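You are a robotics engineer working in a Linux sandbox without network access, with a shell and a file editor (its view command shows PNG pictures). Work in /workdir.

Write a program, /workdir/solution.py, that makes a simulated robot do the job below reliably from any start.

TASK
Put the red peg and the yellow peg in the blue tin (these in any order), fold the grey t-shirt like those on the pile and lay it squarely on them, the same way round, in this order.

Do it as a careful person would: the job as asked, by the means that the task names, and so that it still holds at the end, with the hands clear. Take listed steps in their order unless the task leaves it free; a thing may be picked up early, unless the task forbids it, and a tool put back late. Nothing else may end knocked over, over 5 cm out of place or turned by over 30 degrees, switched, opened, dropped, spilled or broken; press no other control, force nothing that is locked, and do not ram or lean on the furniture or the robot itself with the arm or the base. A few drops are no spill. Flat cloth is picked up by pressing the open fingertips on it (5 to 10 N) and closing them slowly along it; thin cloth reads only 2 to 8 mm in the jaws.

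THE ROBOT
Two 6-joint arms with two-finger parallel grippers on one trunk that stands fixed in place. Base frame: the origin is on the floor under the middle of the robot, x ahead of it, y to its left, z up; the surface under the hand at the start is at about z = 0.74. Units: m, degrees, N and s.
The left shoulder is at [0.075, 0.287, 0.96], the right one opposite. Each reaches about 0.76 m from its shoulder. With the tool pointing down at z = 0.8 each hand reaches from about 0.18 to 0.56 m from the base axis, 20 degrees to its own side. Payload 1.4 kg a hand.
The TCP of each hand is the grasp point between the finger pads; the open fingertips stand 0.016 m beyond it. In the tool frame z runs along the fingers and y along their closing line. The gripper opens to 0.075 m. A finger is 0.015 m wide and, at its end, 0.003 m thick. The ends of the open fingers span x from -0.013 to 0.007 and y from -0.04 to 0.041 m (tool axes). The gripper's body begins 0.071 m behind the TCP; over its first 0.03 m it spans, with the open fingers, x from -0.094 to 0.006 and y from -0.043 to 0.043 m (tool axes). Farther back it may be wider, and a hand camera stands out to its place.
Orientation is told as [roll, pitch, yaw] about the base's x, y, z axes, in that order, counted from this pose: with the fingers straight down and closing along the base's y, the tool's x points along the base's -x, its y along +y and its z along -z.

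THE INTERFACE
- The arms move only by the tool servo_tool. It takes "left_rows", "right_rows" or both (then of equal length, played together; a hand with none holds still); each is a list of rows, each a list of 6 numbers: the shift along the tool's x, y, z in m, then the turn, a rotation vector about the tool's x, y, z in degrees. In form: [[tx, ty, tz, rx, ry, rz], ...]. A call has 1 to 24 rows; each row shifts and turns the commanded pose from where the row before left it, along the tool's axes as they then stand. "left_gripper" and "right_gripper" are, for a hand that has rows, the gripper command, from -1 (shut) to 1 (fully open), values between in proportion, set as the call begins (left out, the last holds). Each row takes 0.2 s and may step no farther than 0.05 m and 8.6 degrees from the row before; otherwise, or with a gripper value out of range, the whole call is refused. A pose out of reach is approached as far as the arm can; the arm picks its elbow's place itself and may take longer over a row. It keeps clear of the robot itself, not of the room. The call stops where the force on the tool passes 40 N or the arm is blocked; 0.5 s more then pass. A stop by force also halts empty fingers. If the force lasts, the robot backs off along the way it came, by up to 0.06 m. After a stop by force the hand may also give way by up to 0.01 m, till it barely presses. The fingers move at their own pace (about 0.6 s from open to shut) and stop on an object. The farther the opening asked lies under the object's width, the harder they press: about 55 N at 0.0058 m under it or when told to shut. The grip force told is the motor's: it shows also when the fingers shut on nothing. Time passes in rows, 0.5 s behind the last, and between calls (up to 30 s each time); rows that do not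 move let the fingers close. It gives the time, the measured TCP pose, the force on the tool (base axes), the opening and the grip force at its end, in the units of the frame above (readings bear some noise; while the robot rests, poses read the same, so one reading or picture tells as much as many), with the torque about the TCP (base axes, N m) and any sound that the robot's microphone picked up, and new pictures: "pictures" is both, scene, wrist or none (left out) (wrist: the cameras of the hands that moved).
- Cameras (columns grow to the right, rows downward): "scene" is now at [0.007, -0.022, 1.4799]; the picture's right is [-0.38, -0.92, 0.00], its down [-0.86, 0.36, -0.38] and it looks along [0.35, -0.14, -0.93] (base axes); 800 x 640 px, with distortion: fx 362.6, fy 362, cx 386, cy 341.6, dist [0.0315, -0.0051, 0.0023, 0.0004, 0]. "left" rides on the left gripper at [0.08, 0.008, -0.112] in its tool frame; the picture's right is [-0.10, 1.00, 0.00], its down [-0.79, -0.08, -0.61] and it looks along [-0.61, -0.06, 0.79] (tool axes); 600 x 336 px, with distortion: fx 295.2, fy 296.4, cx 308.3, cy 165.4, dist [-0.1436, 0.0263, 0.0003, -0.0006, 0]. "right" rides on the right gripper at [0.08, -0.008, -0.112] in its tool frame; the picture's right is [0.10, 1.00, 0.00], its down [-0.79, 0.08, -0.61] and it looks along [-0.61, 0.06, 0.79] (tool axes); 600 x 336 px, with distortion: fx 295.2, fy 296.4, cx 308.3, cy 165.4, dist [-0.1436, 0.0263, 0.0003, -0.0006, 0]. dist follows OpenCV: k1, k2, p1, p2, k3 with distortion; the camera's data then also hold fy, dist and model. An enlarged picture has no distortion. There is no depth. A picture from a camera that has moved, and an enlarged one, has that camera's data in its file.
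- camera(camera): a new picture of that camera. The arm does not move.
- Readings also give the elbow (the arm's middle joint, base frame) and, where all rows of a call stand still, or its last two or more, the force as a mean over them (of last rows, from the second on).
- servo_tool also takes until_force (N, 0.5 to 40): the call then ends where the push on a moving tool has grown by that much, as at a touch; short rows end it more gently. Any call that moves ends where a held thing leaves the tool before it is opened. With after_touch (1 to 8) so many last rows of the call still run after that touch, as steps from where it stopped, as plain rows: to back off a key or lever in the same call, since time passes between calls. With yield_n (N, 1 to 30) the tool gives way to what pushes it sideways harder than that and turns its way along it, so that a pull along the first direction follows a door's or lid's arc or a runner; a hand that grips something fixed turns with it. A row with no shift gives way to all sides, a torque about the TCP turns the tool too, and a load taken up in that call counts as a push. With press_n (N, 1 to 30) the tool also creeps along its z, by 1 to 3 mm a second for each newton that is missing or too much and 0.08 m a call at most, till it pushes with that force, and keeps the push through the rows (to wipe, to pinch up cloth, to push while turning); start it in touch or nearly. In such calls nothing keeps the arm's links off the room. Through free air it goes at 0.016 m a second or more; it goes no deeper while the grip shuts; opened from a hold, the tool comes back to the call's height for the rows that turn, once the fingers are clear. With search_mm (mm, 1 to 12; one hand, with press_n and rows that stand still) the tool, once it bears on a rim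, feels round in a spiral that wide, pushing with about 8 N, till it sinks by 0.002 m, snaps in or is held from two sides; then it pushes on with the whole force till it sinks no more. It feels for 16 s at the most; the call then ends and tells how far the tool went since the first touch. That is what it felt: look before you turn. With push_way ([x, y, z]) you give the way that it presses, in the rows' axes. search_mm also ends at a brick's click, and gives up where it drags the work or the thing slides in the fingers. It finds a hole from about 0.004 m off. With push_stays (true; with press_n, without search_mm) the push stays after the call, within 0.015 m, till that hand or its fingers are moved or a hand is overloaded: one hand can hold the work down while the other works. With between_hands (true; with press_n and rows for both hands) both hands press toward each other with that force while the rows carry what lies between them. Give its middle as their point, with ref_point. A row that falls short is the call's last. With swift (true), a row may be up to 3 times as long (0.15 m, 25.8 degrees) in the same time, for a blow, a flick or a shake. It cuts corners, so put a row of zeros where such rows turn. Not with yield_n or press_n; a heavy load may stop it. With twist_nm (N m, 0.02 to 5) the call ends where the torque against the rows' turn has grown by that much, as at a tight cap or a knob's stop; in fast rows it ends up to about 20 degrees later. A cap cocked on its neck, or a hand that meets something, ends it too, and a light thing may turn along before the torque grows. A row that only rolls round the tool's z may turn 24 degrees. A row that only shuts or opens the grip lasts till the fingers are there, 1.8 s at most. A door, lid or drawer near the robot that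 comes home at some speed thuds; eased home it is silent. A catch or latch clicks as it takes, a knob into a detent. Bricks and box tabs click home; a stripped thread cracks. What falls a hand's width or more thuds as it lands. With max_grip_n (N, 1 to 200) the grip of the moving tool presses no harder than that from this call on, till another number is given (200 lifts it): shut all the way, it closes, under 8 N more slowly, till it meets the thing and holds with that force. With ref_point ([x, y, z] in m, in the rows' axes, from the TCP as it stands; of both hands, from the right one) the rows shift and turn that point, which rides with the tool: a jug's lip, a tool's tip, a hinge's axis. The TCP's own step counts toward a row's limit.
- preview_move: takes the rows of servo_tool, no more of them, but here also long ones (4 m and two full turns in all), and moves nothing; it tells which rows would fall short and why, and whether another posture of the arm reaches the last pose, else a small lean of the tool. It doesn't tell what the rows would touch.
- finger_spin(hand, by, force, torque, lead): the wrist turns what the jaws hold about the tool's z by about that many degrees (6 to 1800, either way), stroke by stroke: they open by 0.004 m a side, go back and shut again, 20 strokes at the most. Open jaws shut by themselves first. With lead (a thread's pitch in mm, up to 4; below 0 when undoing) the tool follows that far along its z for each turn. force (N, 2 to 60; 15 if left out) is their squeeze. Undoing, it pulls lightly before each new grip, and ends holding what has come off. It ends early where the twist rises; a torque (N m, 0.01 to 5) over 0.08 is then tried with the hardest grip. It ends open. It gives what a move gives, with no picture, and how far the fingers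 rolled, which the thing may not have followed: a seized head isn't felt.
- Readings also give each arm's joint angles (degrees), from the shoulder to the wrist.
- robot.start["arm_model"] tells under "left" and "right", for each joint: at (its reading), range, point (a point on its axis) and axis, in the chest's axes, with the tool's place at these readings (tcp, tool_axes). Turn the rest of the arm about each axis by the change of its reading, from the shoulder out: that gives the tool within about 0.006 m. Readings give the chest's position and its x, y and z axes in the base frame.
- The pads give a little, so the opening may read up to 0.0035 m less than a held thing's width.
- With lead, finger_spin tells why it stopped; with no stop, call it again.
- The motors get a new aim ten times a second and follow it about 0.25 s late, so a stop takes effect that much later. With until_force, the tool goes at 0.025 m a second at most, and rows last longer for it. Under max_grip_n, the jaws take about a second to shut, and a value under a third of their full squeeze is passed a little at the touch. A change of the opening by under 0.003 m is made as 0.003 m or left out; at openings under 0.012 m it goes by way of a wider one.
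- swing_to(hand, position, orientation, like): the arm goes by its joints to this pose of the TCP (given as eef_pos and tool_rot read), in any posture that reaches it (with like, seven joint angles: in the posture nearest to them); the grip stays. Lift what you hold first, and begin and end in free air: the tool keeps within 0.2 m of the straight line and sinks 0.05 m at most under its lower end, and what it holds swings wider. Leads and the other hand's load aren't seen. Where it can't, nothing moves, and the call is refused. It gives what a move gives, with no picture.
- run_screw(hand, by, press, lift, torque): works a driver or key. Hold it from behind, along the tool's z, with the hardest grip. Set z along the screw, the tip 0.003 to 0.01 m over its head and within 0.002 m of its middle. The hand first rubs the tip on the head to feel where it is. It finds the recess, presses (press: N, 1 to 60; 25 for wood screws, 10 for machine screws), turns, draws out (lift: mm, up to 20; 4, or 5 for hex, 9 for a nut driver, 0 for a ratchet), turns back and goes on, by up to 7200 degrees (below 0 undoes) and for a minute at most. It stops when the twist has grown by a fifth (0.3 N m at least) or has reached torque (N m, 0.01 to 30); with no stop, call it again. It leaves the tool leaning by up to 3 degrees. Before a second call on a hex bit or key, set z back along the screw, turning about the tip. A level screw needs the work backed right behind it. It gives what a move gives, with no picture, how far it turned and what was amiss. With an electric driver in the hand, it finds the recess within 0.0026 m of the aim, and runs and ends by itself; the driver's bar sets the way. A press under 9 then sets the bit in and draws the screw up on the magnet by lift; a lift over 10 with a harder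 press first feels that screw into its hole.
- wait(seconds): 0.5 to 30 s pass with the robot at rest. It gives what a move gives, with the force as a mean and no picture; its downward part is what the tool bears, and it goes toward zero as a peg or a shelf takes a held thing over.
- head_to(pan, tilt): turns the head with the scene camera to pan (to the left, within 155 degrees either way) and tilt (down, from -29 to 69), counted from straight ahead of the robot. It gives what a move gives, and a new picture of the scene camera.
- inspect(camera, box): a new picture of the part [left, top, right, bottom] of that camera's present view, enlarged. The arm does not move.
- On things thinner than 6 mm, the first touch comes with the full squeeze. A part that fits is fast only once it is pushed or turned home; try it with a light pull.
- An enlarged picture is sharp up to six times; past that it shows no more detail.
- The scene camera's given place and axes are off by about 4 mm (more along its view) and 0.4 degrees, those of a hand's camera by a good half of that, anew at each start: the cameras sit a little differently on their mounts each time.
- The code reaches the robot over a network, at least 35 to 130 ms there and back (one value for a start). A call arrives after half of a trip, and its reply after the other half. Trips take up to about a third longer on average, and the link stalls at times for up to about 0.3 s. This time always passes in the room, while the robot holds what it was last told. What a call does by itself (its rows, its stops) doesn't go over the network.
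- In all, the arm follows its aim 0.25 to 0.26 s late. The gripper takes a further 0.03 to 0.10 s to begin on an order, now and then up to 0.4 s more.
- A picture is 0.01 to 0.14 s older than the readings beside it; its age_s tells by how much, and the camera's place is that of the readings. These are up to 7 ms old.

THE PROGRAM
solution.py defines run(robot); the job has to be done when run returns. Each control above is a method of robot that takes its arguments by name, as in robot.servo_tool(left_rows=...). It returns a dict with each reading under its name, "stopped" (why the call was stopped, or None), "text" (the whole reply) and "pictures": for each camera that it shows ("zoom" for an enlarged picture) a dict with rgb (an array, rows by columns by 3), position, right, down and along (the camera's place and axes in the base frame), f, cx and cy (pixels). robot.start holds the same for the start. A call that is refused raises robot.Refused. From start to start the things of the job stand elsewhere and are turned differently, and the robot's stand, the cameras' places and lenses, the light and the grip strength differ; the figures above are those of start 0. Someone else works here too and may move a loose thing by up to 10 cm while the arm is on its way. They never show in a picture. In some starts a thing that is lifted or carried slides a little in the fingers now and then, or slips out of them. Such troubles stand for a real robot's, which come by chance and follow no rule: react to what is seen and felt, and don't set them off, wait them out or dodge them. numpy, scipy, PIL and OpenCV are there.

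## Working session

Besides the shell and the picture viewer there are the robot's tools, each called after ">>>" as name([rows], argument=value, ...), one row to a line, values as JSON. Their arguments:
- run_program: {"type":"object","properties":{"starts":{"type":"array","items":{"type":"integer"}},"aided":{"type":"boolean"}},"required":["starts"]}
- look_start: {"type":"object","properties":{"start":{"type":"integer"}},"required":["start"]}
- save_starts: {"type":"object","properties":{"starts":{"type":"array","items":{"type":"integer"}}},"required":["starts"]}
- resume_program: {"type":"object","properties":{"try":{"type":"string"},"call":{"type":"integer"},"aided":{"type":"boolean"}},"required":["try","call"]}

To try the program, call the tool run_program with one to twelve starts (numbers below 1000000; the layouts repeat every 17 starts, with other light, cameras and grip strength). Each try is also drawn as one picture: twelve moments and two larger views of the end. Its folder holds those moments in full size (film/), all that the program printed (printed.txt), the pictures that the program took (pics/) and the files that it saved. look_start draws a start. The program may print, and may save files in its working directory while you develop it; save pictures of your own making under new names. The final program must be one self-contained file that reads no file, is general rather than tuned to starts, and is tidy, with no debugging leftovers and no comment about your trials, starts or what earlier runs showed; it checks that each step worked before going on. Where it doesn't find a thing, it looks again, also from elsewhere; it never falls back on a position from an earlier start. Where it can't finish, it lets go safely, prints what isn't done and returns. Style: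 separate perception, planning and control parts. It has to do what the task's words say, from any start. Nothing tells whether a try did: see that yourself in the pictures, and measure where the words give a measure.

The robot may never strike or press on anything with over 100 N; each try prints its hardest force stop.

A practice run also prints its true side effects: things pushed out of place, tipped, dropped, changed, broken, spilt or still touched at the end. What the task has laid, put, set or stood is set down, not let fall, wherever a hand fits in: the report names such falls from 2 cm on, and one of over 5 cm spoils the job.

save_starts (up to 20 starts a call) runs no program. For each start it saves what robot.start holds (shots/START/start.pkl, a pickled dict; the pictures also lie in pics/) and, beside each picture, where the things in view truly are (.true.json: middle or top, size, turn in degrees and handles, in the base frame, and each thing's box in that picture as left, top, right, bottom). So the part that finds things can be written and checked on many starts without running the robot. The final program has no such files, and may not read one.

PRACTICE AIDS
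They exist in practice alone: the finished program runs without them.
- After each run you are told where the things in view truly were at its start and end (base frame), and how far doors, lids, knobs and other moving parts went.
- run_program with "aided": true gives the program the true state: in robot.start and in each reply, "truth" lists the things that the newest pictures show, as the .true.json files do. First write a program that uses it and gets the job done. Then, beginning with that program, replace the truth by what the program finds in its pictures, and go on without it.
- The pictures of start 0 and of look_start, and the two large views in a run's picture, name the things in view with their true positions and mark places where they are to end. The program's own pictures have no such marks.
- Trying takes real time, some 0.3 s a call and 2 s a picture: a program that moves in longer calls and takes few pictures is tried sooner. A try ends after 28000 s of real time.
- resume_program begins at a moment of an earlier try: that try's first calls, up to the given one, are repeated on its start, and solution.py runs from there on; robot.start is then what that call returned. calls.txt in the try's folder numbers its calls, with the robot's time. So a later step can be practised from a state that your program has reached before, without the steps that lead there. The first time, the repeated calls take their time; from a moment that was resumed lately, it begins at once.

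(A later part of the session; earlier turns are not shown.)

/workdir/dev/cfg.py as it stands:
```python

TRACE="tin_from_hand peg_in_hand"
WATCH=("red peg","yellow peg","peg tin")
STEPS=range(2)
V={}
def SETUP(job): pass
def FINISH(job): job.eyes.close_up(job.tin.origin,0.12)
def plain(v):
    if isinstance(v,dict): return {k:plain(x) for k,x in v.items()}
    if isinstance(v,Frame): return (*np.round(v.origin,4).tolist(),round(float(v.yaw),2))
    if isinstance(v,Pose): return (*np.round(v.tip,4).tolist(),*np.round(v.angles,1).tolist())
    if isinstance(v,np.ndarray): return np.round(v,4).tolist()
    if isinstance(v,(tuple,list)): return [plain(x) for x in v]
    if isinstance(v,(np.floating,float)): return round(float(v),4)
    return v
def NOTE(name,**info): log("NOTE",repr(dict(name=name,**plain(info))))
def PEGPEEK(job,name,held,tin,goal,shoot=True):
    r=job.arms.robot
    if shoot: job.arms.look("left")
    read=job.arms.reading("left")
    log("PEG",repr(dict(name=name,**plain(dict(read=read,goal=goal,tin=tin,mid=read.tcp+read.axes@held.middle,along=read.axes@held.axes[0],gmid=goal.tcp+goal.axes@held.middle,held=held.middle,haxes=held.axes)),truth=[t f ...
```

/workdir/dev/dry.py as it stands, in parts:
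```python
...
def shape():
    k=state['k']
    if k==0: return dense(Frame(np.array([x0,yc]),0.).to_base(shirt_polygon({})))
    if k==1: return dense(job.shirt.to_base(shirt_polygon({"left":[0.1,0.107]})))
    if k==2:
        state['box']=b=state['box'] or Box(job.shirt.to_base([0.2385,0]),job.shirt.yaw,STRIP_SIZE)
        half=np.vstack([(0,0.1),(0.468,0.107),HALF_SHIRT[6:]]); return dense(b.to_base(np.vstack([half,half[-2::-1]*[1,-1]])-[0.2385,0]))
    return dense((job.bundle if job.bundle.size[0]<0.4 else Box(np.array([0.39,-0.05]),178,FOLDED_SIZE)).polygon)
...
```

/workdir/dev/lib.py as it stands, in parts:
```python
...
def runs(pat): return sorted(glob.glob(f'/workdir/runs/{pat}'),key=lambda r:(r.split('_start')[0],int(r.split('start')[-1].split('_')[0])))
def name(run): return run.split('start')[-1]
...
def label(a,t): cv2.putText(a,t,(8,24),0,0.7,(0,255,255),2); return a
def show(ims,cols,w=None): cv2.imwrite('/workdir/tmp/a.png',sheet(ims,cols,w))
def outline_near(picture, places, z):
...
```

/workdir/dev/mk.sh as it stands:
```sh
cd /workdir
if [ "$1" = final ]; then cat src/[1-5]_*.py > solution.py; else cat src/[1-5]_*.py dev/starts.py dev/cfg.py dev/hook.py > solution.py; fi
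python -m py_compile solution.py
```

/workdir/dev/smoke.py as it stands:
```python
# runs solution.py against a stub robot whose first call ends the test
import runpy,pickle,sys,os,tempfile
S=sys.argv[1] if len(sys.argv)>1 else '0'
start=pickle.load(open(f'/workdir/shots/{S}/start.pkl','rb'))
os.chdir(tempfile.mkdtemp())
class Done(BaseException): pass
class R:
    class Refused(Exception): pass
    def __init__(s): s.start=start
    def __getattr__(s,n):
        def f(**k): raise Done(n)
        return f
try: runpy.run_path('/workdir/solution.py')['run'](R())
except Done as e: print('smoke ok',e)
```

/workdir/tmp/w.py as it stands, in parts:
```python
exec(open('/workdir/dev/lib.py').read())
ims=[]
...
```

```bash
cd /workdir; python dev/pegs.py '054_start*' | grep -v above; cat runs/054_*/printed.txt
```

```text
  3 r taken    far 0.60 goal [-107.   -1.] read [-109.    1.] true [-111.    5.] err [-2.  4.] z 0.816 0.826 0.822 tilt 31 pegpitch 2 T 3 yawerr -1 vs tin -2 slid -0.0077
  3 r release  far 0.60 goal [-4. 16.] read [-3. 15.] true [-1. 22.] err [2. 7.] z 0.760 0.774 0.770 tilt 34 pegpitch 5 T 5 yawerr -0 vs tin 4 
  3 y taken    far 0.60 goal [-106.   -1.] read [-107.   -3.] true [-106.    1.] err [1. 4.] z 0.818 0.825 0.819 tilt 31 pegpitch 2 T 2 yawerr -1 vs tin -2 slid -0.0067
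  3 y release  far 0.60 goal [ -4. -16.] read [ -2. -17.] true [ 3. -9.] err [5. 8.] z 0.760 0.772 0.766 tilt 34 pegpitch 6 T 5 yawerr -1 vs tin 4 
  5 r taken    far 0.54 goal [-63.  -0.] read [-63.   1.] true [-72.  11.] err [-9. 10.] z 0.818 0.826 0.820 tilt 17 pegpitch 17 T 16 yawerr -1 vs tin -1 slid -0.0062
  5 r release  far 0.54 goal [-4. 16.] read [-7. 16.] true [-9. 16.] err [-3. -1.] z 0.770 0.777 0.771 tilt 21 pegpitch 21 T 21 yawerr -1 vs tin -3 
  5 y taken    far 0.54 goal [-63.  -0.] read [-64.   0.] true [-73.   9.] err [-9.  8.] z 0.816 0.824 0.820 tilt 17 pegpitch -3 T 5 yawerr -1 vs tin -1 slid -0.0070
  5 y release  far 0.54 goal [ -4. -16.] read [ -3. -16.] true [ -3. -11.] err [-1.  5.] z 0.757 0.765 0.759 tilt 22 pegpitch 2 T 2 yawerr -0 vs tin 4 
  8 r taken    far 0.75 goal [-105.   -1.] read [-107.   -4.] true [-124.    3.] err [-17.   7.] z 0.828 0.841 0.826 tilt 59 pegpitch 23 T 24 yawerr 4 vs tin -31 slid -0.0162
  8 r release  far 0.75 goal [-20.   4.] read [-18.   4.] true [-16.  -6.] err [  2. -10.] z 0.777 0.794 0.784 tilt 62 pegpitch 26 T 27 yawerr 4 vs tin -36 
  8 y taken    far 0.75 goal [-104.   -1.] read [-105.   -3.] true [-124.    2.] err [-19.   5.] z 0.827 0.837 0.822 tilt 57 pegpitch 20 T 21 yawerr 3 vs tin -36 slid -0.0171
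  8 y release  far 0.75 goal [-16.  -4.] read [-17.  -5.] true [-13. -15.] err [  4. -11.] z 0.781 0.793 0.779 tilt 64 pegpitch 28 T 28 yawerr 3 vs tin 44 
 10 r taken    far 0.58 goal [-90.   1.] read [-92.   3.] true [-93.  -3.] err [-1. -6.] z 0.818 0.830 0.830 tilt 27 pegpitch 17 T 17 yawerr 0 vs tin 1 slid -0.0013
 10 r release  far 0.58 goal [-4. 16.] read [-4. 15.] true [-1. 16.] err [3. 1.] z 0.770 0.779 0.779 tilt 32 pegpitch 22 T 22 yawerr -0 vs tin 1 
 10 y taken    far 0.58 goal [-84.  -1.] read [-82.  -2.] true [-82. -10.] err [ 0. -8.] z 0.817 0.827 0.827 tilt 26 pegpitch 1 T 3 yawerr -1 vs tin -1 slid -0.0018
 10 y release  far 0.58 goal [ -4. -16.] read [ -5. -17.] true [ -2. -11.] err [3. 5.] z 0.760 0.767 0.767 tilt 30 pegpitch 6 T 7 yawerr -0 vs tin 1 
 11 r taken    far 0.68 goal [-114.    2.] read [-115.    8.] true [-119.   12.] err [-4.  4.] z 0.820 0.831 0.834 tilt 49 pegpitch 13 T 16 yawerr -4 vs tin -2 slid -0.0049
 11 r release  far 0.68 goal [-4. 16.] read [-6. 17.] true [ 2. 23.] err [7. 6.] z 0.768 0.778 0.783 tilt 55 pegpitch 19 T 21 yawerr -4 vs tin -3 
 11 y taken    far 0.68 goal [-115.   -0.] read [-116.    5.] true [-119.   10.] err [-2.  6.] z 0.823 0.821 0.823 tilt 54 pegpitch 18 T 20 yawerr -2 vs tin -1 slid -0.0024
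 11 y release  far 0.68 goal [ -4. -16.] read [ -4. -17.] true [ 6. -9.] err [9. 8.] z 0.771 0.780 0.784 tilt 60 pegpitch 24 T 25 yawerr -3 vs tin -2 
 14 r taken    far 0.58 goal [-90.   0.] read [-90.   0.] true [-94.   3.] err [-4.  2.] z 0.817 0.827 0.826 tilt 28 pegpitch 3 T 5 yawerr -4 vs tin -5 slid -0.0046
 14 r release  far 0.58 goal [-4. 16.] read [-5. 16.] true [-1. 20.] err [3. 4.] z 0.760 0.766 0.766 tilt 30 pegpitch 6 T 7 yawerr -4 vs tin 0 
 14 y taken    far 0.58 goal [-98.  -0.] read [-98.  -2.] true [-99.  -2.] err [-2.  0.] z 0.817 0.826 0.824 tilt 30 pegpitch 6 T 6 yawerr -2 vs tin -3 slid -0.0034
 14 y release  far 0.58 goal [ -4. -16.] read [ -4. -15.] true [  2. -11.] err [6. 4.] z 0.762 0.769 0.766 tilt 34 pegpitch 10 T 11 yawerr -1 vs tin 3 
 16 r taken    far 0.57 goal [-78.  -1.] read [-79.  -1.] true [-95.   5.] err [-16.   6.] z 0.817 0.826 0.821 tilt 23 pegpitch 0 T 4 yawerr 0 vs tin 0 slid -0.0092
 16 r release  far 0.57 goal [-4. 16.] read [-2. 16.] true [-4. 19.] err [-2.  3.] z 0.761 0.775 0.767 tilt 30 pegpitch 8 T 7 yawerr -0 vs tin 0 
 16 y taken    far 0.57 goal [-91.  -0.] read [-92.  -1.] true [-108.    4.] err [-16.   5.] z 0.817 0.824 0.817 tilt 27 pegpitch 4 T 5 yawerr 0 vs tin 0 slid -0.0094
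 16 y release  far 0.57 goal [ -4. -16.] read [ -4. -15.] true [ -5. -10.] err [-1.  5.] z 0.763 0.773 0.765 tilt 34 pegpitch 11 T 10 yawerr 0 vs tin 0 
 22 r taken    far 0.54 goal [-62.   1.] read [-63.   1.] true [-71.   2.] err [-8.  1.] z 0.820 0.829 0.822 tilt 17 pegpitch 17 T 16 yawerr -0 vs tin -1 slid -0.0065
 22 r release  far 0.54 goal [-4. 16.] read [-4. 16.] true [-7. 14.] err [-3. -2.] z 0.770 0.778 0.771 tilt 22 pegpitch 22 T 21 yawerr -1 vs tin 3 
 22 y taken    far 0.54 goal [-63.  -1.] read [-61.  -4.] true [-69.  -5.] err [-8. -2.] z 0.817 0.823 0.819 tilt 18 pegpitch -2 T 4 yawerr 1 vs tin -2 slid -0.0075
 22 y release  far 0.54 goal [ -4. -16.] read [ -1. -15.] true [ -0. -13.] err [0. 2.] z 0.757 0.769 0.766 tilt 23 pegpitch 3 T 3 yawerr -0 vs tin 4 
 25 r taken    far 0.75 goal [-105.   -0.] read [-108.   -0.] true [-106.    4.] err [2. 4.] z 0.829 0.836 0.820 tilt 60 pegpitch 24 T 24 yawerr 1 vs tin -38 slid -0.0153
 25 r release  far 0.75 goal [-20.   4.] read [-22.   4.] true [-14.  -3.] err [ 8. -6.] z 0.782 0.790 0.777 tilt 64 pegpitch 27 T 28 yawerr 1 vs tin -39 
 25 y taken    far 0.75 goal [-107.   -1.] read [-110.    1.] true [-112.    7.] err [-2.  6.] z 0.828 0.836 0.819 tilt 60 pegpitch 24 T 24 yawerr 1 vs tin 42 slid -0.0178
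 25 y release  far 0.75 goal [-20.  -4.] read [-18.  -5.] true [-11.  -9.] err [ 8. -5.] z 0.780 0.796 0.785 tilt 65 pegpitch 28 T 29 yawerr 1 vs tin 42 
 28 r taken    far 0.68 goal [-115.    2.] read [-115.    6.] true [-118.   12.] err [-3.  6.] z 0.821 0.835 0.837 tilt 50 pegpitch 14 T 15 yawerr -2 vs tin -1 slid -0.0046
 28 r release  far 0.68 goal [-4. 16.] read [-6. 17.] true [-14.  26.] err [-8.  8.] z 0.766 0.778 0.782 tilt 51 pegpitch 15 T 17 yawerr -3 vs tin -3 
 28 y taken    far 0.68 goal [-115.    1.] read [-116.    1.] true [-112.    8.] err [4. 7.] z 0.822 0.831 0.831 tilt 55 pegpitch 19 T 20 yawerr -2 vs tin -2 slid -0.0039
 28 y release  far 0.68 goal [ -4. -16.] read [ -4. -16.] true [-5. -8.] err [-1.  8.] z 0.769 0.776 0.778 tilt 56 pegpitch 20 T 21 yawerr -2 vs tin -3 
 39 r taken    far 0.54 goal [-58.   0.] read [-53.  -0.] true [-72.  10.] err [-19.  10.] z 0.820 0.829 0.821 tilt 16 pegpitch 16 T 16 yawerr 0 vs tin 0 slid -0.0088
 39 r release  far 0.54 goal [-4. 16.] read [-3. 16.] true [-5. 14.] err [-3. -1.] z 0.771 0.779 0.770 tilt 24 pegpitch 24 T 24 yawerr -1 vs tin -2 
 39 y taken    far 0.54 goal [-57.  -1.] read [-56.  -2.] true [-75.   6.] err [-19.   8.] z 0.816 0.825 0.823 tilt 16 pegpitch -2 T 5 yawerr 0 vs tin -1 slid -0.0079
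 39 y release  far 0.54 goal [ -4. -16.] read [ -1. -15.] true [ -3. -10.] err [-2.  4.] z 0.759 0.769 0.765 tilt 23 pegpitch 5 T 4 yawerr -0 vs tin 0 
 42 r taken    far 0.75 goal [-106.   -2.] read [-109.   -2.] true [-119.    2.] err [-10.   4.] z 0.828 0.836 0.822 tilt 58 pegpitch 22 T 22 yawerr 1 vs tin -39 slid -0.0169
 42 r release  far 0.75 goal [-20.   4.] read [-22.   3.] true [-18.  -2.] err [ 4. -5.] z 0.777 0.785 0.775 tilt 62 pegpitch 25 T 26 yawerr 1 vs tin -39 
 42 y taken    far 0.75 goal [-104.   -0.] read [-107.   -3.] true [-117.    1.] err [-10.   4.] z 0.828 0.835 0.821 tilt 56 pegpitch 20 T 21 yawerr 1 vs tin -44 slid -0.0176
 42 y release  far 0.75 goal [-20.  -4.] read [-19.  -4.] true [-13. -10.] err [ 6. -6.] z 0.777 0.792 0.784 tilt 62 pegpitch 26 T 27 yawerr 2 vs tin 42 
```

```bash
cd /workdir; ls runs/054_start42/pics | tail -4; python - <<'E'
exec(open('/workdir/dev/lib.py').read())
import glob
ims=[]
for r in runs('054_start*'):
    f=sorted(glob.glob(r+'/pics/*zoom*.png'))[-1]
    im=cv2.imread(f); im=cv2.resize(im,(300,int(300*im.shape[0]/im.shape[1])))[:260]
    im=cv2.copyMakeBorder(im,0,260-im.shape[0],0,0,cv2.BORDER_CONSTANT)
    cv2.putText(im,name(r),(5,20),0,0.7,(255,255,255),2); ims.append(im)
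cv2.imwrite('tmp/a.png',np.vstack([np.hstack(ims[i:i+4]) for i in (0,4,8)]))
E
```

```text
075_zoom.json
075_zoom.png
076_zoom.json
076_zoom.png
```

View /workdir/tmp/a.png

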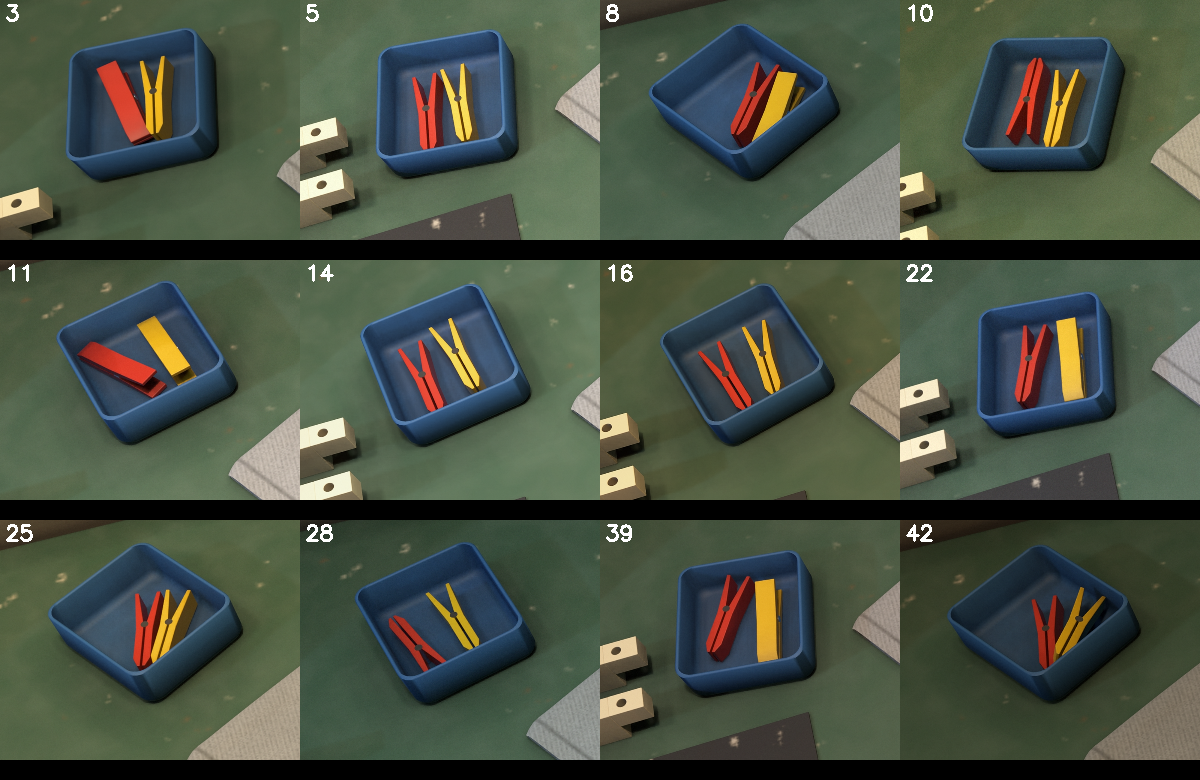

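```bash
cd /workdir; cp -r src src_B9; cp dev/cfg_plain.py dev/cfg.py; sh dev/mk.sh; python dev/smoke.py 7 2>&1 | tail -5
```

```text
smoke ok servo_tool
```

>>> run_program(starts=[1,3,6,9,10,11,13,14,15,16,25,41], aided=true)

```text
start 1: the program ran to its end; ended at 399 s after 242 calls; force stops 0; side effects: none; picture: runs/055_start1/film.png
truly, at the start (base frame, m): red peg middle [0.329, 0.105, 0.748], turned 145.0 degrees; peg tin top [0.618, 0.217, 0.744], turned -102.0 degrees; yellow peg middle [0.476, 0.113, 0.748], turned -65.0 degrees; grey t-shirt middle [0.494, -0.13, 0.742], its own corners (two of the hem, then the upper outer ends) [[0.234, -0.312, 0.742], [0.234, 0.052, 0.743], [0.621, 0.145, 0.743], [0.621, -0.405, 0.743]], the middle of its top edge [0.718, -0.13, 0.742], 100% lying open; hessian middle [0.382, 0.384, 0.759], its own corners [[0.364, 0.493, 0.743], [0.396, 0.396, 0.743], [0.467, 0.286, 0.743], [0.279, 0.369, 0.743]], 35% lying open; long fence middle [0.545, 0.685, 0.759], turned -90.0 degrees; short fence middle [0.58, 0.42, 0.758], turned -90.0 degrees; long fence middle [0.595, 0.685, 0.758], turned -90.0 degrees; short fence middle [0.63, 0.42, 0.758], turned -90.0 degrees
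truly, at the end (base frame, m): red peg middle [0.615, 0.235, 0.752], turned 165.0 degrees; peg tin top [0.621, 0.225, 0.744], turned -103.0 degrees; yellow peg middle [0.606, 0.205, 0.752], turned 172.0 degrees; grey t-shirt middle [0.377, -0.504, 0.793], its own corners (two of the hem, then the upper outer ends) [[0.503, -0.44, 0.793], [0.514, -0.519, 0.792], [0.375, -0.467, 0.801], [0.38, -0.486, 0.786]], the middle of its top edge [0.478, -0.495, 0.787], 29% lying open; hessian middle [0.382, 0.384, 0.759], its own corners [[0.364, 0.493, 0.743], [0.396, 0.396, 0.743], [0.467, 0.286, 0.743], [0.279, 0.369, 0.743]], 35% lying open; folded grey t-shirt middle [0.389, -0.505, 0.771], turned -81.0 degrees; folded grey t-shirt middle [0.403, -0.504, 0.75], turned -83.0 degrees; short fence middle [0.58, 0.42, 0.758], turned -90.0 degrees
While trying to put the yellow peg in the tin: the left hand did not get where it was sent.

start 3: the program ran to its end; ended at 367 s after 225 calls; force stops 0; side effects: none; picture: runs/055_start3/film.png
truly, at the start (base frame, m): red peg middle [0.313, 0.151, 0.748], turned -85.0 degrees; peg tin top [0.655, 0.287, 0.744], turned -95.0 degrees; yellow peg middle [0.406, 0.149, 0.748], turned -92.0 degrees; grey t-shirt middle [0.444, -0.08, 0.742], its own corners (two of the hem, then the upper outer ends) [[0.184, -0.262, 0.742], [0.184, 0.102, 0.743], [0.571, 0.195, 0.743], [0.571, -0.355, 0.743]], the middle of its top edge [0.668, -0.08, 0.742], 100% lying open; hessian middle [0.332, 0.434, 0.759], its own corners [[0.314, 0.543, 0.743], [0.346, 0.446, 0.743], [0.417, 0.336, 0.743], [0.229, 0.419, 0.743]], 35% lying open; short fence middle [0.53, 0.47, 0.758], turned -90.0 degrees; blue tin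 middle [0.655, 0.287, 0.757], turned -95.0 degrees; short fence middle [0.58, 0.47, 0.758], turned -90.0 degrees
truly, at the end (base frame, m): red peg middle [0.652, 0.307, 0.752], turned -2.0 degrees; peg tin top [0.655, 0.287, 0.744], turned -95.0 degrees; yellow peg middle [0.656, 0.28, 0.752], turned -11.0 degrees; grey t-shirt middle [0.325, -0.458, 0.793], its own corners (two of the hem, then the upper outer ends) [[0.46, -0.412, 0.794], [0.46, -0.496, 0.795], [0.317, -0.447, 0.808], [0.332, -0.432, 0.786]], the middle of its top edge [0.423, -0.472, 0.787], 30% lying open; hessian middle [0.332, 0.434, 0.759], its own corners [[0.314, 0.543, 0.743], [0.346, 0.446, 0.743], [0.417, 0.336, 0.743], [0.229, 0.419, 0.743]], 35% lying open; folded grey t-shirt middle [0.34, -0.455, 0.771], turned -88.0 degrees; folded grey t-shirt middle [0.349, -0.461, 0.75], turned -91.0 degrees; short fence middle [0.53, 0.47, 0.758], turned -90.0 degrees; short fence middle [0.58, 0.47, 0.758], turned -90.0 degrees
While trying to fold its shoulders over: a move was stopped (stopped in row 6 (left hand): the arm was blocked (arm near the other arm); the commanded pose is now the measured one).

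start 6: the program ran to its end; ended at 369 s after 260 calls; force stops 0; side effects: none; picture: runs/055_start6/film.png
truly, at the start (base frame, m): red peg middle [0.344, 0.055, 0.748], turned -80.0 degrees; peg tin top [0.644, 0.169, 0.744], turned -77.0 degrees; yellow peg middle [0.417, 0.078, 0.748], turned -73.0 degrees; grey t-shirt middle [0.444, -0.18, 0.742], its own corners (two of the hem, then the upper outer ends) [[0.184, -0.362, 0.742], [0.184, 0.002, 0.743], [0.571, 0.095, 0.743], [0.571, -0.455, 0.743]], the middle of its top edge [0.668, -0.18, 0.742], 100% lying open; hessian middle [0.332, 0.334, 0.759], its own corners [[0.314, 0.443, 0.743], [0.346, 0.346, 0.743], [0.417, 0.236, 0.743], [0.229, 0.319, 0.743]], 35% lying open; short fence middle [0.53, 0.37, 0.758], turned -90.0 degrees; blue tin middle [0.644, 0.169, 0.757], turned -77.0 degrees; short fence middle [0.58, 0.37, 0.758], turned -90.0 degrees
truly, at the end (base frame, m): red peg middle [0.634, 0.189, 0.752], turned 11.0 degrees; peg tin top [0.644, 0.169, 0.744], turned -77.0 degrees; yellow peg middle [0.645, 0.157, 0.752], turned 22.0 degrees; grey t-shirt middle [0.407, -0.15, 0.742], its own corners (two of the hem, then the upper outer ends) [[0.141, -0.319, 0.742], [0.158, 0.032, 0.742], [0.541, 0.092, 0.749], [0.524, -0.428, 0.742]], the middle of its top edge [0.631, -0.158, 0.742], 100% lying open; hessian middle [0.332, 0.334, 0.759], its own corners [[0.314, 0.443, 0.743], [0.346, 0.346, 0.743], [0.417, 0.236, 0.743], [0.229, 0.319, 0.743]], 35% lying open; folded grey t-shirt middle [0.33, -0.547, 0.771], turned -104.0 degrees; short fence middle [0.53, 0.37, 0.758], turned -90.0 degrees; folded grey t-shirt middle [0.338, -0.56, 0.75], turned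 -107.0 degrees; short fence middle [0.58, 0.37, 0.758], turned -90.0 degrees; long fence middle [0.495, 0.635, 0.759], turned -90.0 degrees; long fence middle [0.545, 0.635, 0.758], turned -90.0 degrees
While trying to fold the shirt's left side in: the left hand got no hold of the shirt.
While trying to fold the shirt's left side in: the left hand got no hold of the shirt.
While trying to fold the shirt's left side in: the left hand got no hold of the shirt.
While trying to fold the shirt's left side in: the left hand got no hold of the shirt.
While trying to fold the shirt's left side in: the left hand got no hold of the shirt.
While trying to fold the shirt's left side in: the shirt is not where it was seen.
GAVE UP fold the shirt's left side in

start 9: the program ran to its end; ended at 174 s after 115 calls; force stops 0; side effects: none; picture: runs/055_start9/film.png
truly, at the start (base frame, m): red peg middle [0.312, 0.053, 0.748], turned -75.0 degrees; peg tin top [0.662, 0.122, 0.744], turned -90.0 degrees; yellow peg middle [0.45, 0.089, 0.748], turned -84.0 degrees; grey t-shirt middle [0.444, -0.18, 0.742], its own corners (two of the hem, then the upper outer ends) [[0.184, -0.362, 0.742], [0.184, 0.002, 0.743], [0.571, 0.095, 0.743], [0.571, -0.455, 0.743]], the middle of its top edge [0.668, -0.18, 0.742], 100% lying open; hessian middle [0.332, 0.334, 0.759], its own corners [[0.314, 0.443, 0.743], [0.346, 0.346, 0.743], [0.417, 0.236, 0.743], [0.229, 0.319, 0.743]], 35% lying open; long fence middle [0.495, 0.635, 0.759], turned -90.0 degrees; short fence middle [0.53, 0.37, 0.758], turned -90.0 degrees; long fence middle [0.545, 0.635, 0.758], turned -90.0 degrees; short fence middle [0.58, 0.37, 0.758], turned -90.0 degrees; casting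 frame leaflet middle [0.734, 0.555, 0.873], turned -90.0 degrees; folded grey t-shirt middle [0.304, -0.494, 0.771], turned -85.0 degrees; folded grey t-shirt middle [0.317, -0.498, 0.75], turned -88.0 degrees
truly, at the end (base frame, m): red peg middle [0.659, 0.143, 0.752], turned 0.0 degrees; peg tin top [0.662, 0.122, 0.744], turned -90.0 degrees; yellow peg middle [0.663, 0.105, 0.752], turned -12.0 degrees; grey t-shirt middle [0.444, -0.18, 0.742], its own corners (two of the hem, then the upper outer ends) [[0.184, -0.362, 0.742], [0.184, 0.002, 0.743], [0.571, 0.095, 0.743], [0.571, -0.455, 0.743]], the middle of its top edge [0.668, -0.18, 0.742], 100% lying open; hessian middle [0.332, 0.334, 0.759], its own corners [[0.314, 0.443, 0.743], [0.346, 0.346, 0.743], [0.417, 0.236, 0.743], [0.229, 0.319, 0.743]], 35% lying open; folded grey t-shirt middle [0.304, -0.494, 0.771], turned -85.0 degrees; folded grey t-shirt middle [0.317, -0.498, 0.75], turned -88.0 degrees; short fence middle [0.53, 0.37, 0.758], turned -90.0 degrees; long fence middle [0.495, 0.635, 0.759], turned -90.0 degrees; short fence middle [0.58, 0.37, 0.758], turned -90.0 degrees; long fence middle [0.545, 0.635, 0.758], turned -90.0 degrees
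While trying to fold the shirt's left side in: the shirt is not where it was seen.
While trying to fold the shirt's left side in: the shirt is not where it was seen.
While trying to fold the shirt's left side in: the shirt is not where it was seen.
While trying to fold the shirt's left side in: the shirt is not where it was seen.
While trying to fold the shirt's left side in: the shirt is not where it was seen.
While trying to fold the shirt's left side in: the shirt is not where it was seen.
GAVE UP fold the shirt's left side in

start 10: the program ran to its end; ended at 369 s after 219 calls; force stops 0; side effects: red peg was let fall 3 cm into its place; picture: runs/055_start10/film.png
truly, at the start (base frame, m): red peg middle [0.286, 0.092, 0.748], turned 147.0 degrees; peg tin top [0.635, 0.219, 0.744], turned -109.0 degrees; yellow peg middle [0.377, 0.097, 0.748], turned -95.0 degrees; grey t-shirt middle [0.444, -0.13, 0.742], its own corners (two of the hem, then the upper outer ends) [[0.184, -0.312, 0.742], [0.184, 0.052, 0.743], [0.571, 0.145, 0.743], [0.571, -0.405, 0.743]], the middle of its top edge [0.668, -0.13, 0.742], 100% lying open; hessian middle [0.332, 0.384, 0.759], its own corners [[0.314, 0.493, 0.743], [0.346, 0.396, 0.743], [0.417, 0.286, 0.743], [0.229, 0.369, 0.743]], 35% lying open; blue tin middle [0.635, 0.219, 0.757], turned -109.0 degrees; folded grey t-shirt middle [0.322, -0.505, 0.771], turned -80.0 degrees; short fence middle [0.53, 0.42, 0.758], turned -90.0 degrees
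truly, at the end (base frame, m): red peg middle [0.646, 0.232, 0.752], turned 162.0 degrees; peg tin top [0.635, 0.219, 0.744], turned -109.0 degrees; yellow peg middle [0.626, 0.209, 0.752], turned -19.0 degrees; grey t-shirt middle [0.302, -0.52, 0.792], its own corners (two of the hem, then the upper outer ends) [[0.427, -0.458, 0.792], [0.437, -0.539, 0.792], [0.305, -0.47, 0.795], [0.317, -0.571, 0.79]], the middle of its top edge [0.406, -0.515, 0.787], 29% lying open; hessian middle [0.332, 0.384, 0.759], its own corners [[0.314, 0.493, 0.743], [0.346, 0.396, 0.743], [0.417, 0.286, 0.743], [0.229, 0.369, 0.743]], 35% lying open; folded grey t-shirt middle [0.322, -0.505, 0.771], turned -80.0 degrees; folded grey t-shirt middle [0.336, -0.504, 0.75], turned -83.0 degrees; short fence middle [0.53, 0.42, 0.758], turned -90.0 degrees; short fence middle [0.58, 0.42, 0.758], turned -90.0 degrees; long fence middle [0.495, 0.685, 0.759], turned -90.0 degrees

start 11: the program ran to its end; ended at 362 s after 227 calls; force stops 0; side effects: red peg was let fall 3 cm into its place; yellow peg was let fall 3 cm into its place; picture: runs/055_start11/film.png
truly, at the start (base frame, m): red peg middle [0.355, 0.135, 0.748], turned -117.0 degrees; peg tin top [0.729, 0.19, 0.744], turned -74.0 degrees; yellow peg middle [0.467, 0.122, 0.748], turned -110.0 degrees; grey t-shirt middle [0.494, -0.13, 0.742], its own corners (two of the hem, then the upper outer ends) [[0.234, -0.312, 0.742], [0.234, 0.052, 0.743], [0.621, 0.145, 0.743], [0.621, -0.405, 0.743]], the middle of its top edge [0.718, -0.13, 0.742], 100% lying open; hessian middle [0.382, 0.384, 0.759], its own corners [[0.364, 0.493, 0.743], [0.396, 0.396, 0.743], [0.467, 0.286, 0.743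], [0.279, 0.369, 0.743]], 35% lying open; short fence middle [0.58, 0.42, 0.758], turned -90.0 degrees; blue tin middle [0.729, 0.19, 0.757], turned -74.0 degrees; short fence middle [0.63, 0.42, 0.758], turned -90.0 degrees
truly, at the end (base frame, m): red peg middle [0.729, 0.215, 0.752], turned -151.0 degrees; peg tin top [0.729, 0.19, 0.744], turned -74.0 degrees; yellow peg middle [0.727, 0.191, 0.752], turned 27.0 degrees; grey t-shirt middle [0.366, -0.506, 0.794], its own corners (two of the hem, then the upper outer ends) [[0.492, -0.497, 0.794], [0.487, -0.547, 0.793], [0.364, -0.454, 0.805], [0.34, -0.53, 0.793]], the middle of its top edge [0.475, -0.53, 0.788], 27% lying open; hessian middle [0.382, 0.384, 0.759], its own corners [[0.364, 0.493, 0.743], [0.396, 0.396, 0.743], [0.467, 0.286, 0.743], [0.279, 0.369, 0.743]], 35% lying open; folded grey t-shirt middle [0.38, -0.502, 0.771], turned -96.0 degrees; folded grey t-shirt middle [0.389, -0.516, 0.75], turned -99.0 degrees; short fence middle [0.58, 0.42, 0.758], turned -90.0 degrees

start 13: the program ran to its end; ended at 383 s after 221 calls; force stops 0; side effects: none; picture: runs/055_start13/film.png
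truly, at the start (base frame, m): red peg middle [0.319, 0.139, 0.748], turned -24.0 degrees; peg tin top [0.698, 0.186, 0.744], turned -85.0 degrees; yellow peg middle [0.423, 0.103, 0.748], turned -78.0 degrees; grey t-shirt middle [0.494, -0.13, 0.742], its own corners (two of the hem, then the upper outer ends) [[0.234, -0.312, 0.742], [0.234, 0.052, 0.743], [0.621, 0.145, 0.743], [0.621, -0.405, 0.743]], the middle of its top edge [0.718, -0.13, 0.742], 100% lying open; hessian middle [0.382, 0.384, 0.759], its own corners [[0.364, 0.493, 0.743], [0.396, 0.396, 0.743], [0.467, 0.286, 0.743], [0.279, 0.369, 0.743]], 35% lying open; long fence middle [0.545, 0.685, 0.759], turned -90.0 degrees; short fence middle [0.58, 0.42, 0.758], turned -90.0 degrees; long fence middle [0.595, 0.685, 0.758], turned -90.0 degrees; short fence middle [0.63, 0.42, 0.758], turned -90.0 degrees
truly, at the end (base frame, m): red peg middle [0.699, 0.204, 0.752], turned -16.0 degrees; peg tin top [0.698, 0.186, 0.744], turned -85.0 degrees; yellow peg middle [0.694, 0.172, 0.752], turned -1.0 degrees; grey t-shirt middle [0.405, -0.514, 0.793], its own corners (two of the hem, then the upper outer ends) [[0.53, -0.496, 0.795], [0.534, -0.557, 0.796], [0.401, -0.469, 0.794], [0.394, -0.545, 0.791]], the middle of its top edge [0.509, -0.526, 0.787], 29% lying open; hessian middle [0.382, 0.384, 0.759], its own corners [[0.364, 0.493, 0.743], [0.396, 0.396, 0.743], [0.467, 0.286, 0.743], [0.279, 0.369, 0.743]], 35% lying open; folded grey t-shirt middle [0.419, -0.514, 0.771], turned -91.0 degrees; short fence middle [0.58, 0.42, 0.758], turned -90.0 degrees; folded grey t-shirt middle [0.428, -0.524, 0.75], turned -94.0 degrees

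start 14: the program ran to its end; ended at 431 s after 266 calls; force stops 0; side effects: none; picture: runs/055_start14/film.png
truly, at the start (base frame, m): red peg middle [0.333, 0.051, 0.748], turned -91.0 degrees; peg tin top [0.627, 0.185, 0.744], turned -80.0 degrees; yellow peg middle [0.411, 0.062, 0.748], turned -59.0 degrees; grey t-shirt middle [0.444, -0.18, 0.742], its own corners (two of the hem, then the upper outer ends) [[0.184, -0.362, 0.742], [0.184, 0.002, 0.743], [0.571, 0.095, 0.743], [0.571, -0.455, 0.743]], the middle of its top edge [0.668, -0.18, 0.742], 100% lying open; hessian middle [0.332, 0.334, 0.759], its own corners [[0.314, 0.443, 0.743], [0.346, 0.346, 0.743], [0.417, 0.236, 0.743], [0.229, 0.319, 0.743]], 35% lying open; blue tin middle [0.627, 0.185, 0.757], turned -80.0 degrees; folded grey t-shirt middle [0.33, -0.564, 0.771], turned -76.0 degrees; short fence middle [0.53, 0.37, 0.758], turned -90.0 degrees; folded grey t-shirt middle [0.344, -0.562, 0.75], turned -78.0 degrees; short fence middle [0.58, 0.37, 0.758], turned -90.0 degrees
truly, at the end (base frame, m): red peg middle [0.622, 0.206, 0.752], turned 10.0 degrees; peg tin top [0.627, 0.185, 0.744], turned -80.0 degrees; yellow peg middle [0.63, 0.173, 0.752], turned 10.0 degrees; grey t-shirt middle [0.323, -0.58, 0.794], its own corners (two of the hem, then the upper outer ends) [[0.443, -0.511, 0.793], [0.452, -0.576, 0.792], [0.3, -0.556, 0.809], [0.325, -0.525, 0.79]], the middle of its top edge [0.427, -0.576, 0.789], 28% lying open; hessian middle [0.332, 0.334, 0.759], its own corners [[0.315, 0.445, 0.743], [0.346, 0.346, 0.743], [0.417, 0.236, 0.743], [0.229, 0.319, 0.743]], 35% lying open; folded grey t-shirt middle [0.33, -0.564, 0.771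], turned -76.0 degrees; folded grey t-shirt middle [0.344, -0.562, 0.75], turned -78.0 degrees; short fence middle [0.53, 0.37, 0.758], turned -90.0 degrees; long fence middle [0.495, 0.635, 0.759], turned -90.0 degrees; short fence middle [0.58, 0.37, 0.758], turned -90.0 degrees; long fence middle [0.545, 0.635, 0.758], turned -90.0 degrees
While trying to fold the shirt's left side in: the shirt is not where it was seen.
While trying to fold the shirt's left side in: the shirt is not where it was seen.
While trying to lay it squarely on the pile: the shirt no longer lies beside the pile.
While trying to lay it squarely on the pile: the shirt no longer lies beside the pile.
While trying to lay it squarely on the pile: the shirt no longer lies beside the pile.
While trying to lay it squarely on the pile: the shirt no longer lies beside the pile.
While trying to lay it squarely on the pile: the shirt no longer lies beside the pile.
GAVE UP lay it squarely on the pile

start 15: the program ran to its end; ended at 374 s after 221 calls; force stops 0; side effects: none; picture: runs/055_start15/film.png
truly, at the start (base frame, m): red peg middle [0.365, 0.068, 0.748], turned -105.0 degrees; peg tin top [0.695, 0.151, 0.744], turned -92.0 degrees; yellow peg middle [0.456, 0.092, 0.748], turned -76.0 degrees; grey t-shirt middle [0.494, -0.18, 0.742], its own corners (two of the hem, then the upper outer ends) [[0.234, -0.362, 0.742], [0.234, 0.002, 0.743], [0.621, 0.095, 0.743], [0.621, -0.455, 0.743]], the middle of its top edge [0.718, -0.18, 0.742], 100% lying open; hessian middle [0.382, 0.334, 0.759], its own corners [[0.364, 0.443, 0.743], [0.396, 0.346, 0.743], [0.467, 0.236, 0.743], [0.279, 0.319, 0.743]], 35% lying open; short fence middle [0.58, 0.37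, 0.758], turned -90.0 degrees
truly, at the end (base frame, m): red peg middle [0.697, 0.168, 0.752], turned -2.0 degrees; peg tin top [0.695, 0.151, 0.744], turned -92.0 degrees; yellow peg middle [0.695, 0.133, 0.752], turned -3.0 degrees; grey t-shirt middle [0.389, -0.565, 0.793], its own corners (two of the hem, then the upper outer ends) [[0.52, -0.532, 0.792], [0.517, -0.593, 0.798], [0.379, -0.528, 0.801], [0.412, -0.522, 0.795]], the middle of its top edge [0.493, -0.572, 0.787], 29% lying open; hessian middle [0.382, 0.334, 0.759], its own corners [[0.364, 0.443, 0.743], [0.396, 0.346, 0.743], [0.467, 0.236, 0.743], [0.279, 0.319, 0.743]], 35% lying open; folded grey t-shirt middle [0.401, -0.567, 0.771], turned -90.0 degrees; folded grey t-shirt middle [0.411, -0.575, 0.75], turned -92.0 degrees; short fence middle [0.58, 0.37, 0.758], turned -90.0 degrees; long fence middle [0.545, 0.635, 0.759], turned -90.0 degrees

start 16: the program ran to its end; ended at 361 s after 217 calls; force stops 0; side effects: none; picture: runs/055_start16/film.png
truly, at the start (base frame, m): red peg middle [0.305, 0.068, 0.748], turned -100.0 degrees; peg tin top [0.618, 0.17, 0.744], turned -74.0 degrees; yellow peg middle [0.429, 0.077, 0.748], turned -94.0 degrees; grey t-shirt middle [0.444, -0.18, 0.742], its own corners (two of the hem, then the upper outer ends) [[0.184, -0.362, 0.742], [0.184, 0.002, 0.743], [0.571, 0.095, 0.743], [0.571, -0.455, 0.743]], the middle of its top edge [0.668, -0.18, 0.742], 100% lying open; hessian middle [0.332, 0.334, 0.759], its own corners [[0.314, 0.443, 0.743], [0.346, 0.346, 0.743], [0.417, 0.236, 0.743], [0.229, 0.319, 0.743]], 35% lying open; blue tin middle [0.618, 0.17, 0.757], turned -74.0 degrees
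truly, at the end (base frame, m): red peg middle [0.604, 0.19, 0.752], turned 14.0 degrees; peg tin top [0.618, 0.17, 0.744], turned -74.0 degrees; yellow peg middle [0.614, 0.16, 0.752], turned 9.0 degrees; grey t-shirt middle [0.374, -0.58, 0.793], its own corners (two of the hem, then the upper outer ends) [[0.498, -0.516, 0.794], [0.509, -0.598, 0.797], [0.353, -0.563, 0.793], [0.387, -0.605, 0.786]], the middle of its top edge [0.478, -0.579, 0.787], 29% lying open; hessian middle [0.332, 0.334, 0.759], its own corners [[0.314, 0.443, 0.743], [0.346, 0.346, 0.743], [0.417, 0.236, 0.743], [0.229, 0.319, 0.743]], 35% lying open; short fence middle [0.53, 0.37, 0.758], turned -90.0 degrees; folded grey t-shirt middle [0.383, -0.576, 0.771], turned -83.0 degrees; folded grey t-shirt middle [0.397, -0.578, 0.75], turned -86.0 degrees; long fence middle [0.495, 0.635, 0.759], turned -90.0 degrees; short fence middle [0.58, 0.37, 0.758], turned -90.0 degrees; long fence middle [0.545, 0.635, 0.758], turned -90.0 degrees

start 25: the program ran to its end; ended at 394 s after 235 calls; force stops 0; side effects: none; picture: runs/055_start25/film.png
truly, at the start (base frame, m): red peg middle [0.429, 0.123, 0.748], turned -99.0 degrees; peg tin top [0.797, 0.155, 0.744], turned -57.0 degrees; yellow peg middle [0.501, 0.135, 0.748], turned -89.0 degrees; grey t-shirt middle [0.544, -0.13, 0.742], its own corners (two of the hem, then the upper outer ends) [[0.284, -0.312, 0.742], [0.284, 0.052, 0.743], [0.671, 0.145, 0.743], [0.671, -0.405, 0.743]], the middle of its top edge [0.768, -0.13, 0.742], 100% lying open; hessian middle [0.432, 0.384, 0.759], its own corners [[0.414, 0.493, 0.743], [0.446, 0.396, 0.743], [0.517, 0.286, 0.743], [0.329, 0.369, 0.743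]], 35% lying open; short fence middle [0.63, 0.42, 0.758], turned -90.0 degrees; short fence middle [0.68, 0.42, 0.758], turned -90.0 degrees
truly, at the end (base frame, m): red peg middle [0.787, 0.159, 0.752], turned -9.0 degrees; peg tin top [0.797, 0.154, 0.744], turned -57.0 degrees; yellow peg middle [0.781, 0.135, 0.752], turned -23.0 degrees; grey t-shirt middle [0.403, -0.488, 0.793], its own corners (two of the hem, then the upper outer ends) [[0.529, -0.465, 0.79], [0.53, -0.535, 0.792], [0.414, -0.443, 0.795], [0.423, -0.459, 0.79]], the middle of its top edge [0.508, -0.505, 0.787], 29% lying open; hessian middle [0.432, 0.384, 0.759], its own corners [[0.414, 0.493, 0.743], [0.446, 0.396, 0.743], [0.517, 0.286, 0.743], [0.329, 0.369, 0.743]], 35% lying open; folded grey t-shirt middle [0.411, -0.484, 0.771], turned -96.0 degrees; folded grey t-shirt middle [0.419, -0.498, 0.75], turned -98.0 degrees

start 41: the program ran to its end; ended at 383 s after 223 calls; force stops 0; side effects: none; picture: runs/055_start41/film.png
truly, at the start (base frame, m): red peg middle [0.335, 0.014, 0.748], turned -121.0 degrees; peg tin top [0.688, 0.079, 0.744], turned -115.0 degrees; yellow peg middle [0.402, 0.022, 0.748], turned -86.0 degrees; grey t-shirt middle [0.444, -0.23, 0.742], its own corners (two of the hem, then the upper outer ends) [[0.184, -0.412, 0.742], [0.184, -0.048, 0.743], [0.571, 0.045, 0.743], [0.571, -0.505, 0.743]], the middle of its top edge [0.668, -0.23, 0.742], 100% lying open; hessian middle [0.332, 0.284, 0.759], its own corners [[0.314, 0.393, 0.743], [0.346, 0.296, 0.743], [0.417, 0.186, 0.743], [0.229, 0.269, 0.743]], 35% lying open; short fence middle [0.53, 0.32, 0.758], turned -90.0 degrees
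truly, at the end (base frame, m): red peg middle [0.689, 0.095, 0.752], turned -30.0 degrees; peg tin top [0.688, 0.079, 0.744], turned -115.0 degrees; yellow peg middle [0.68, 0.069, 0.752], turned -26.0 degrees; grey t-shirt middle [0.351, -0.61, 0.792], its own corners (two of the hem, then the upper outer ends) [[0.471, -0.591, 0.794], [0.46, -0.659, 0.791], [0.366, -0.558, 0.794], [0.37, -0.672, 0.79]], the middle of its top edge [0.465, -0.63, 0.789], 27% lying open; hessian middle [0.333, 0.284, 0.759], its own corners [[0.315, 0.394, 0.743], [0.346, 0.296, 0.743], [0.417, 0.186, 0.743], [0.229, 0.269, 0.743]], 35% lying open; folded grey t-shirt middle [0.359, -0.607, 0.771], turned -99.0 degrees; folded grey t-shirt middle [0.367, -0.623, 0.75], turned -101.0 degrees; long fence middle [0.495, 0.585, 0.759], turned -90.0 degrees; short fence middle [0.53, 0.32, 0.758], turned -90.0 degrees; long fence middle [0.545, 0.585, 0.758], turned -90.0 degrees; short fence middle [0.58, 0.32, 0.758], turned -90.0 degrees
```

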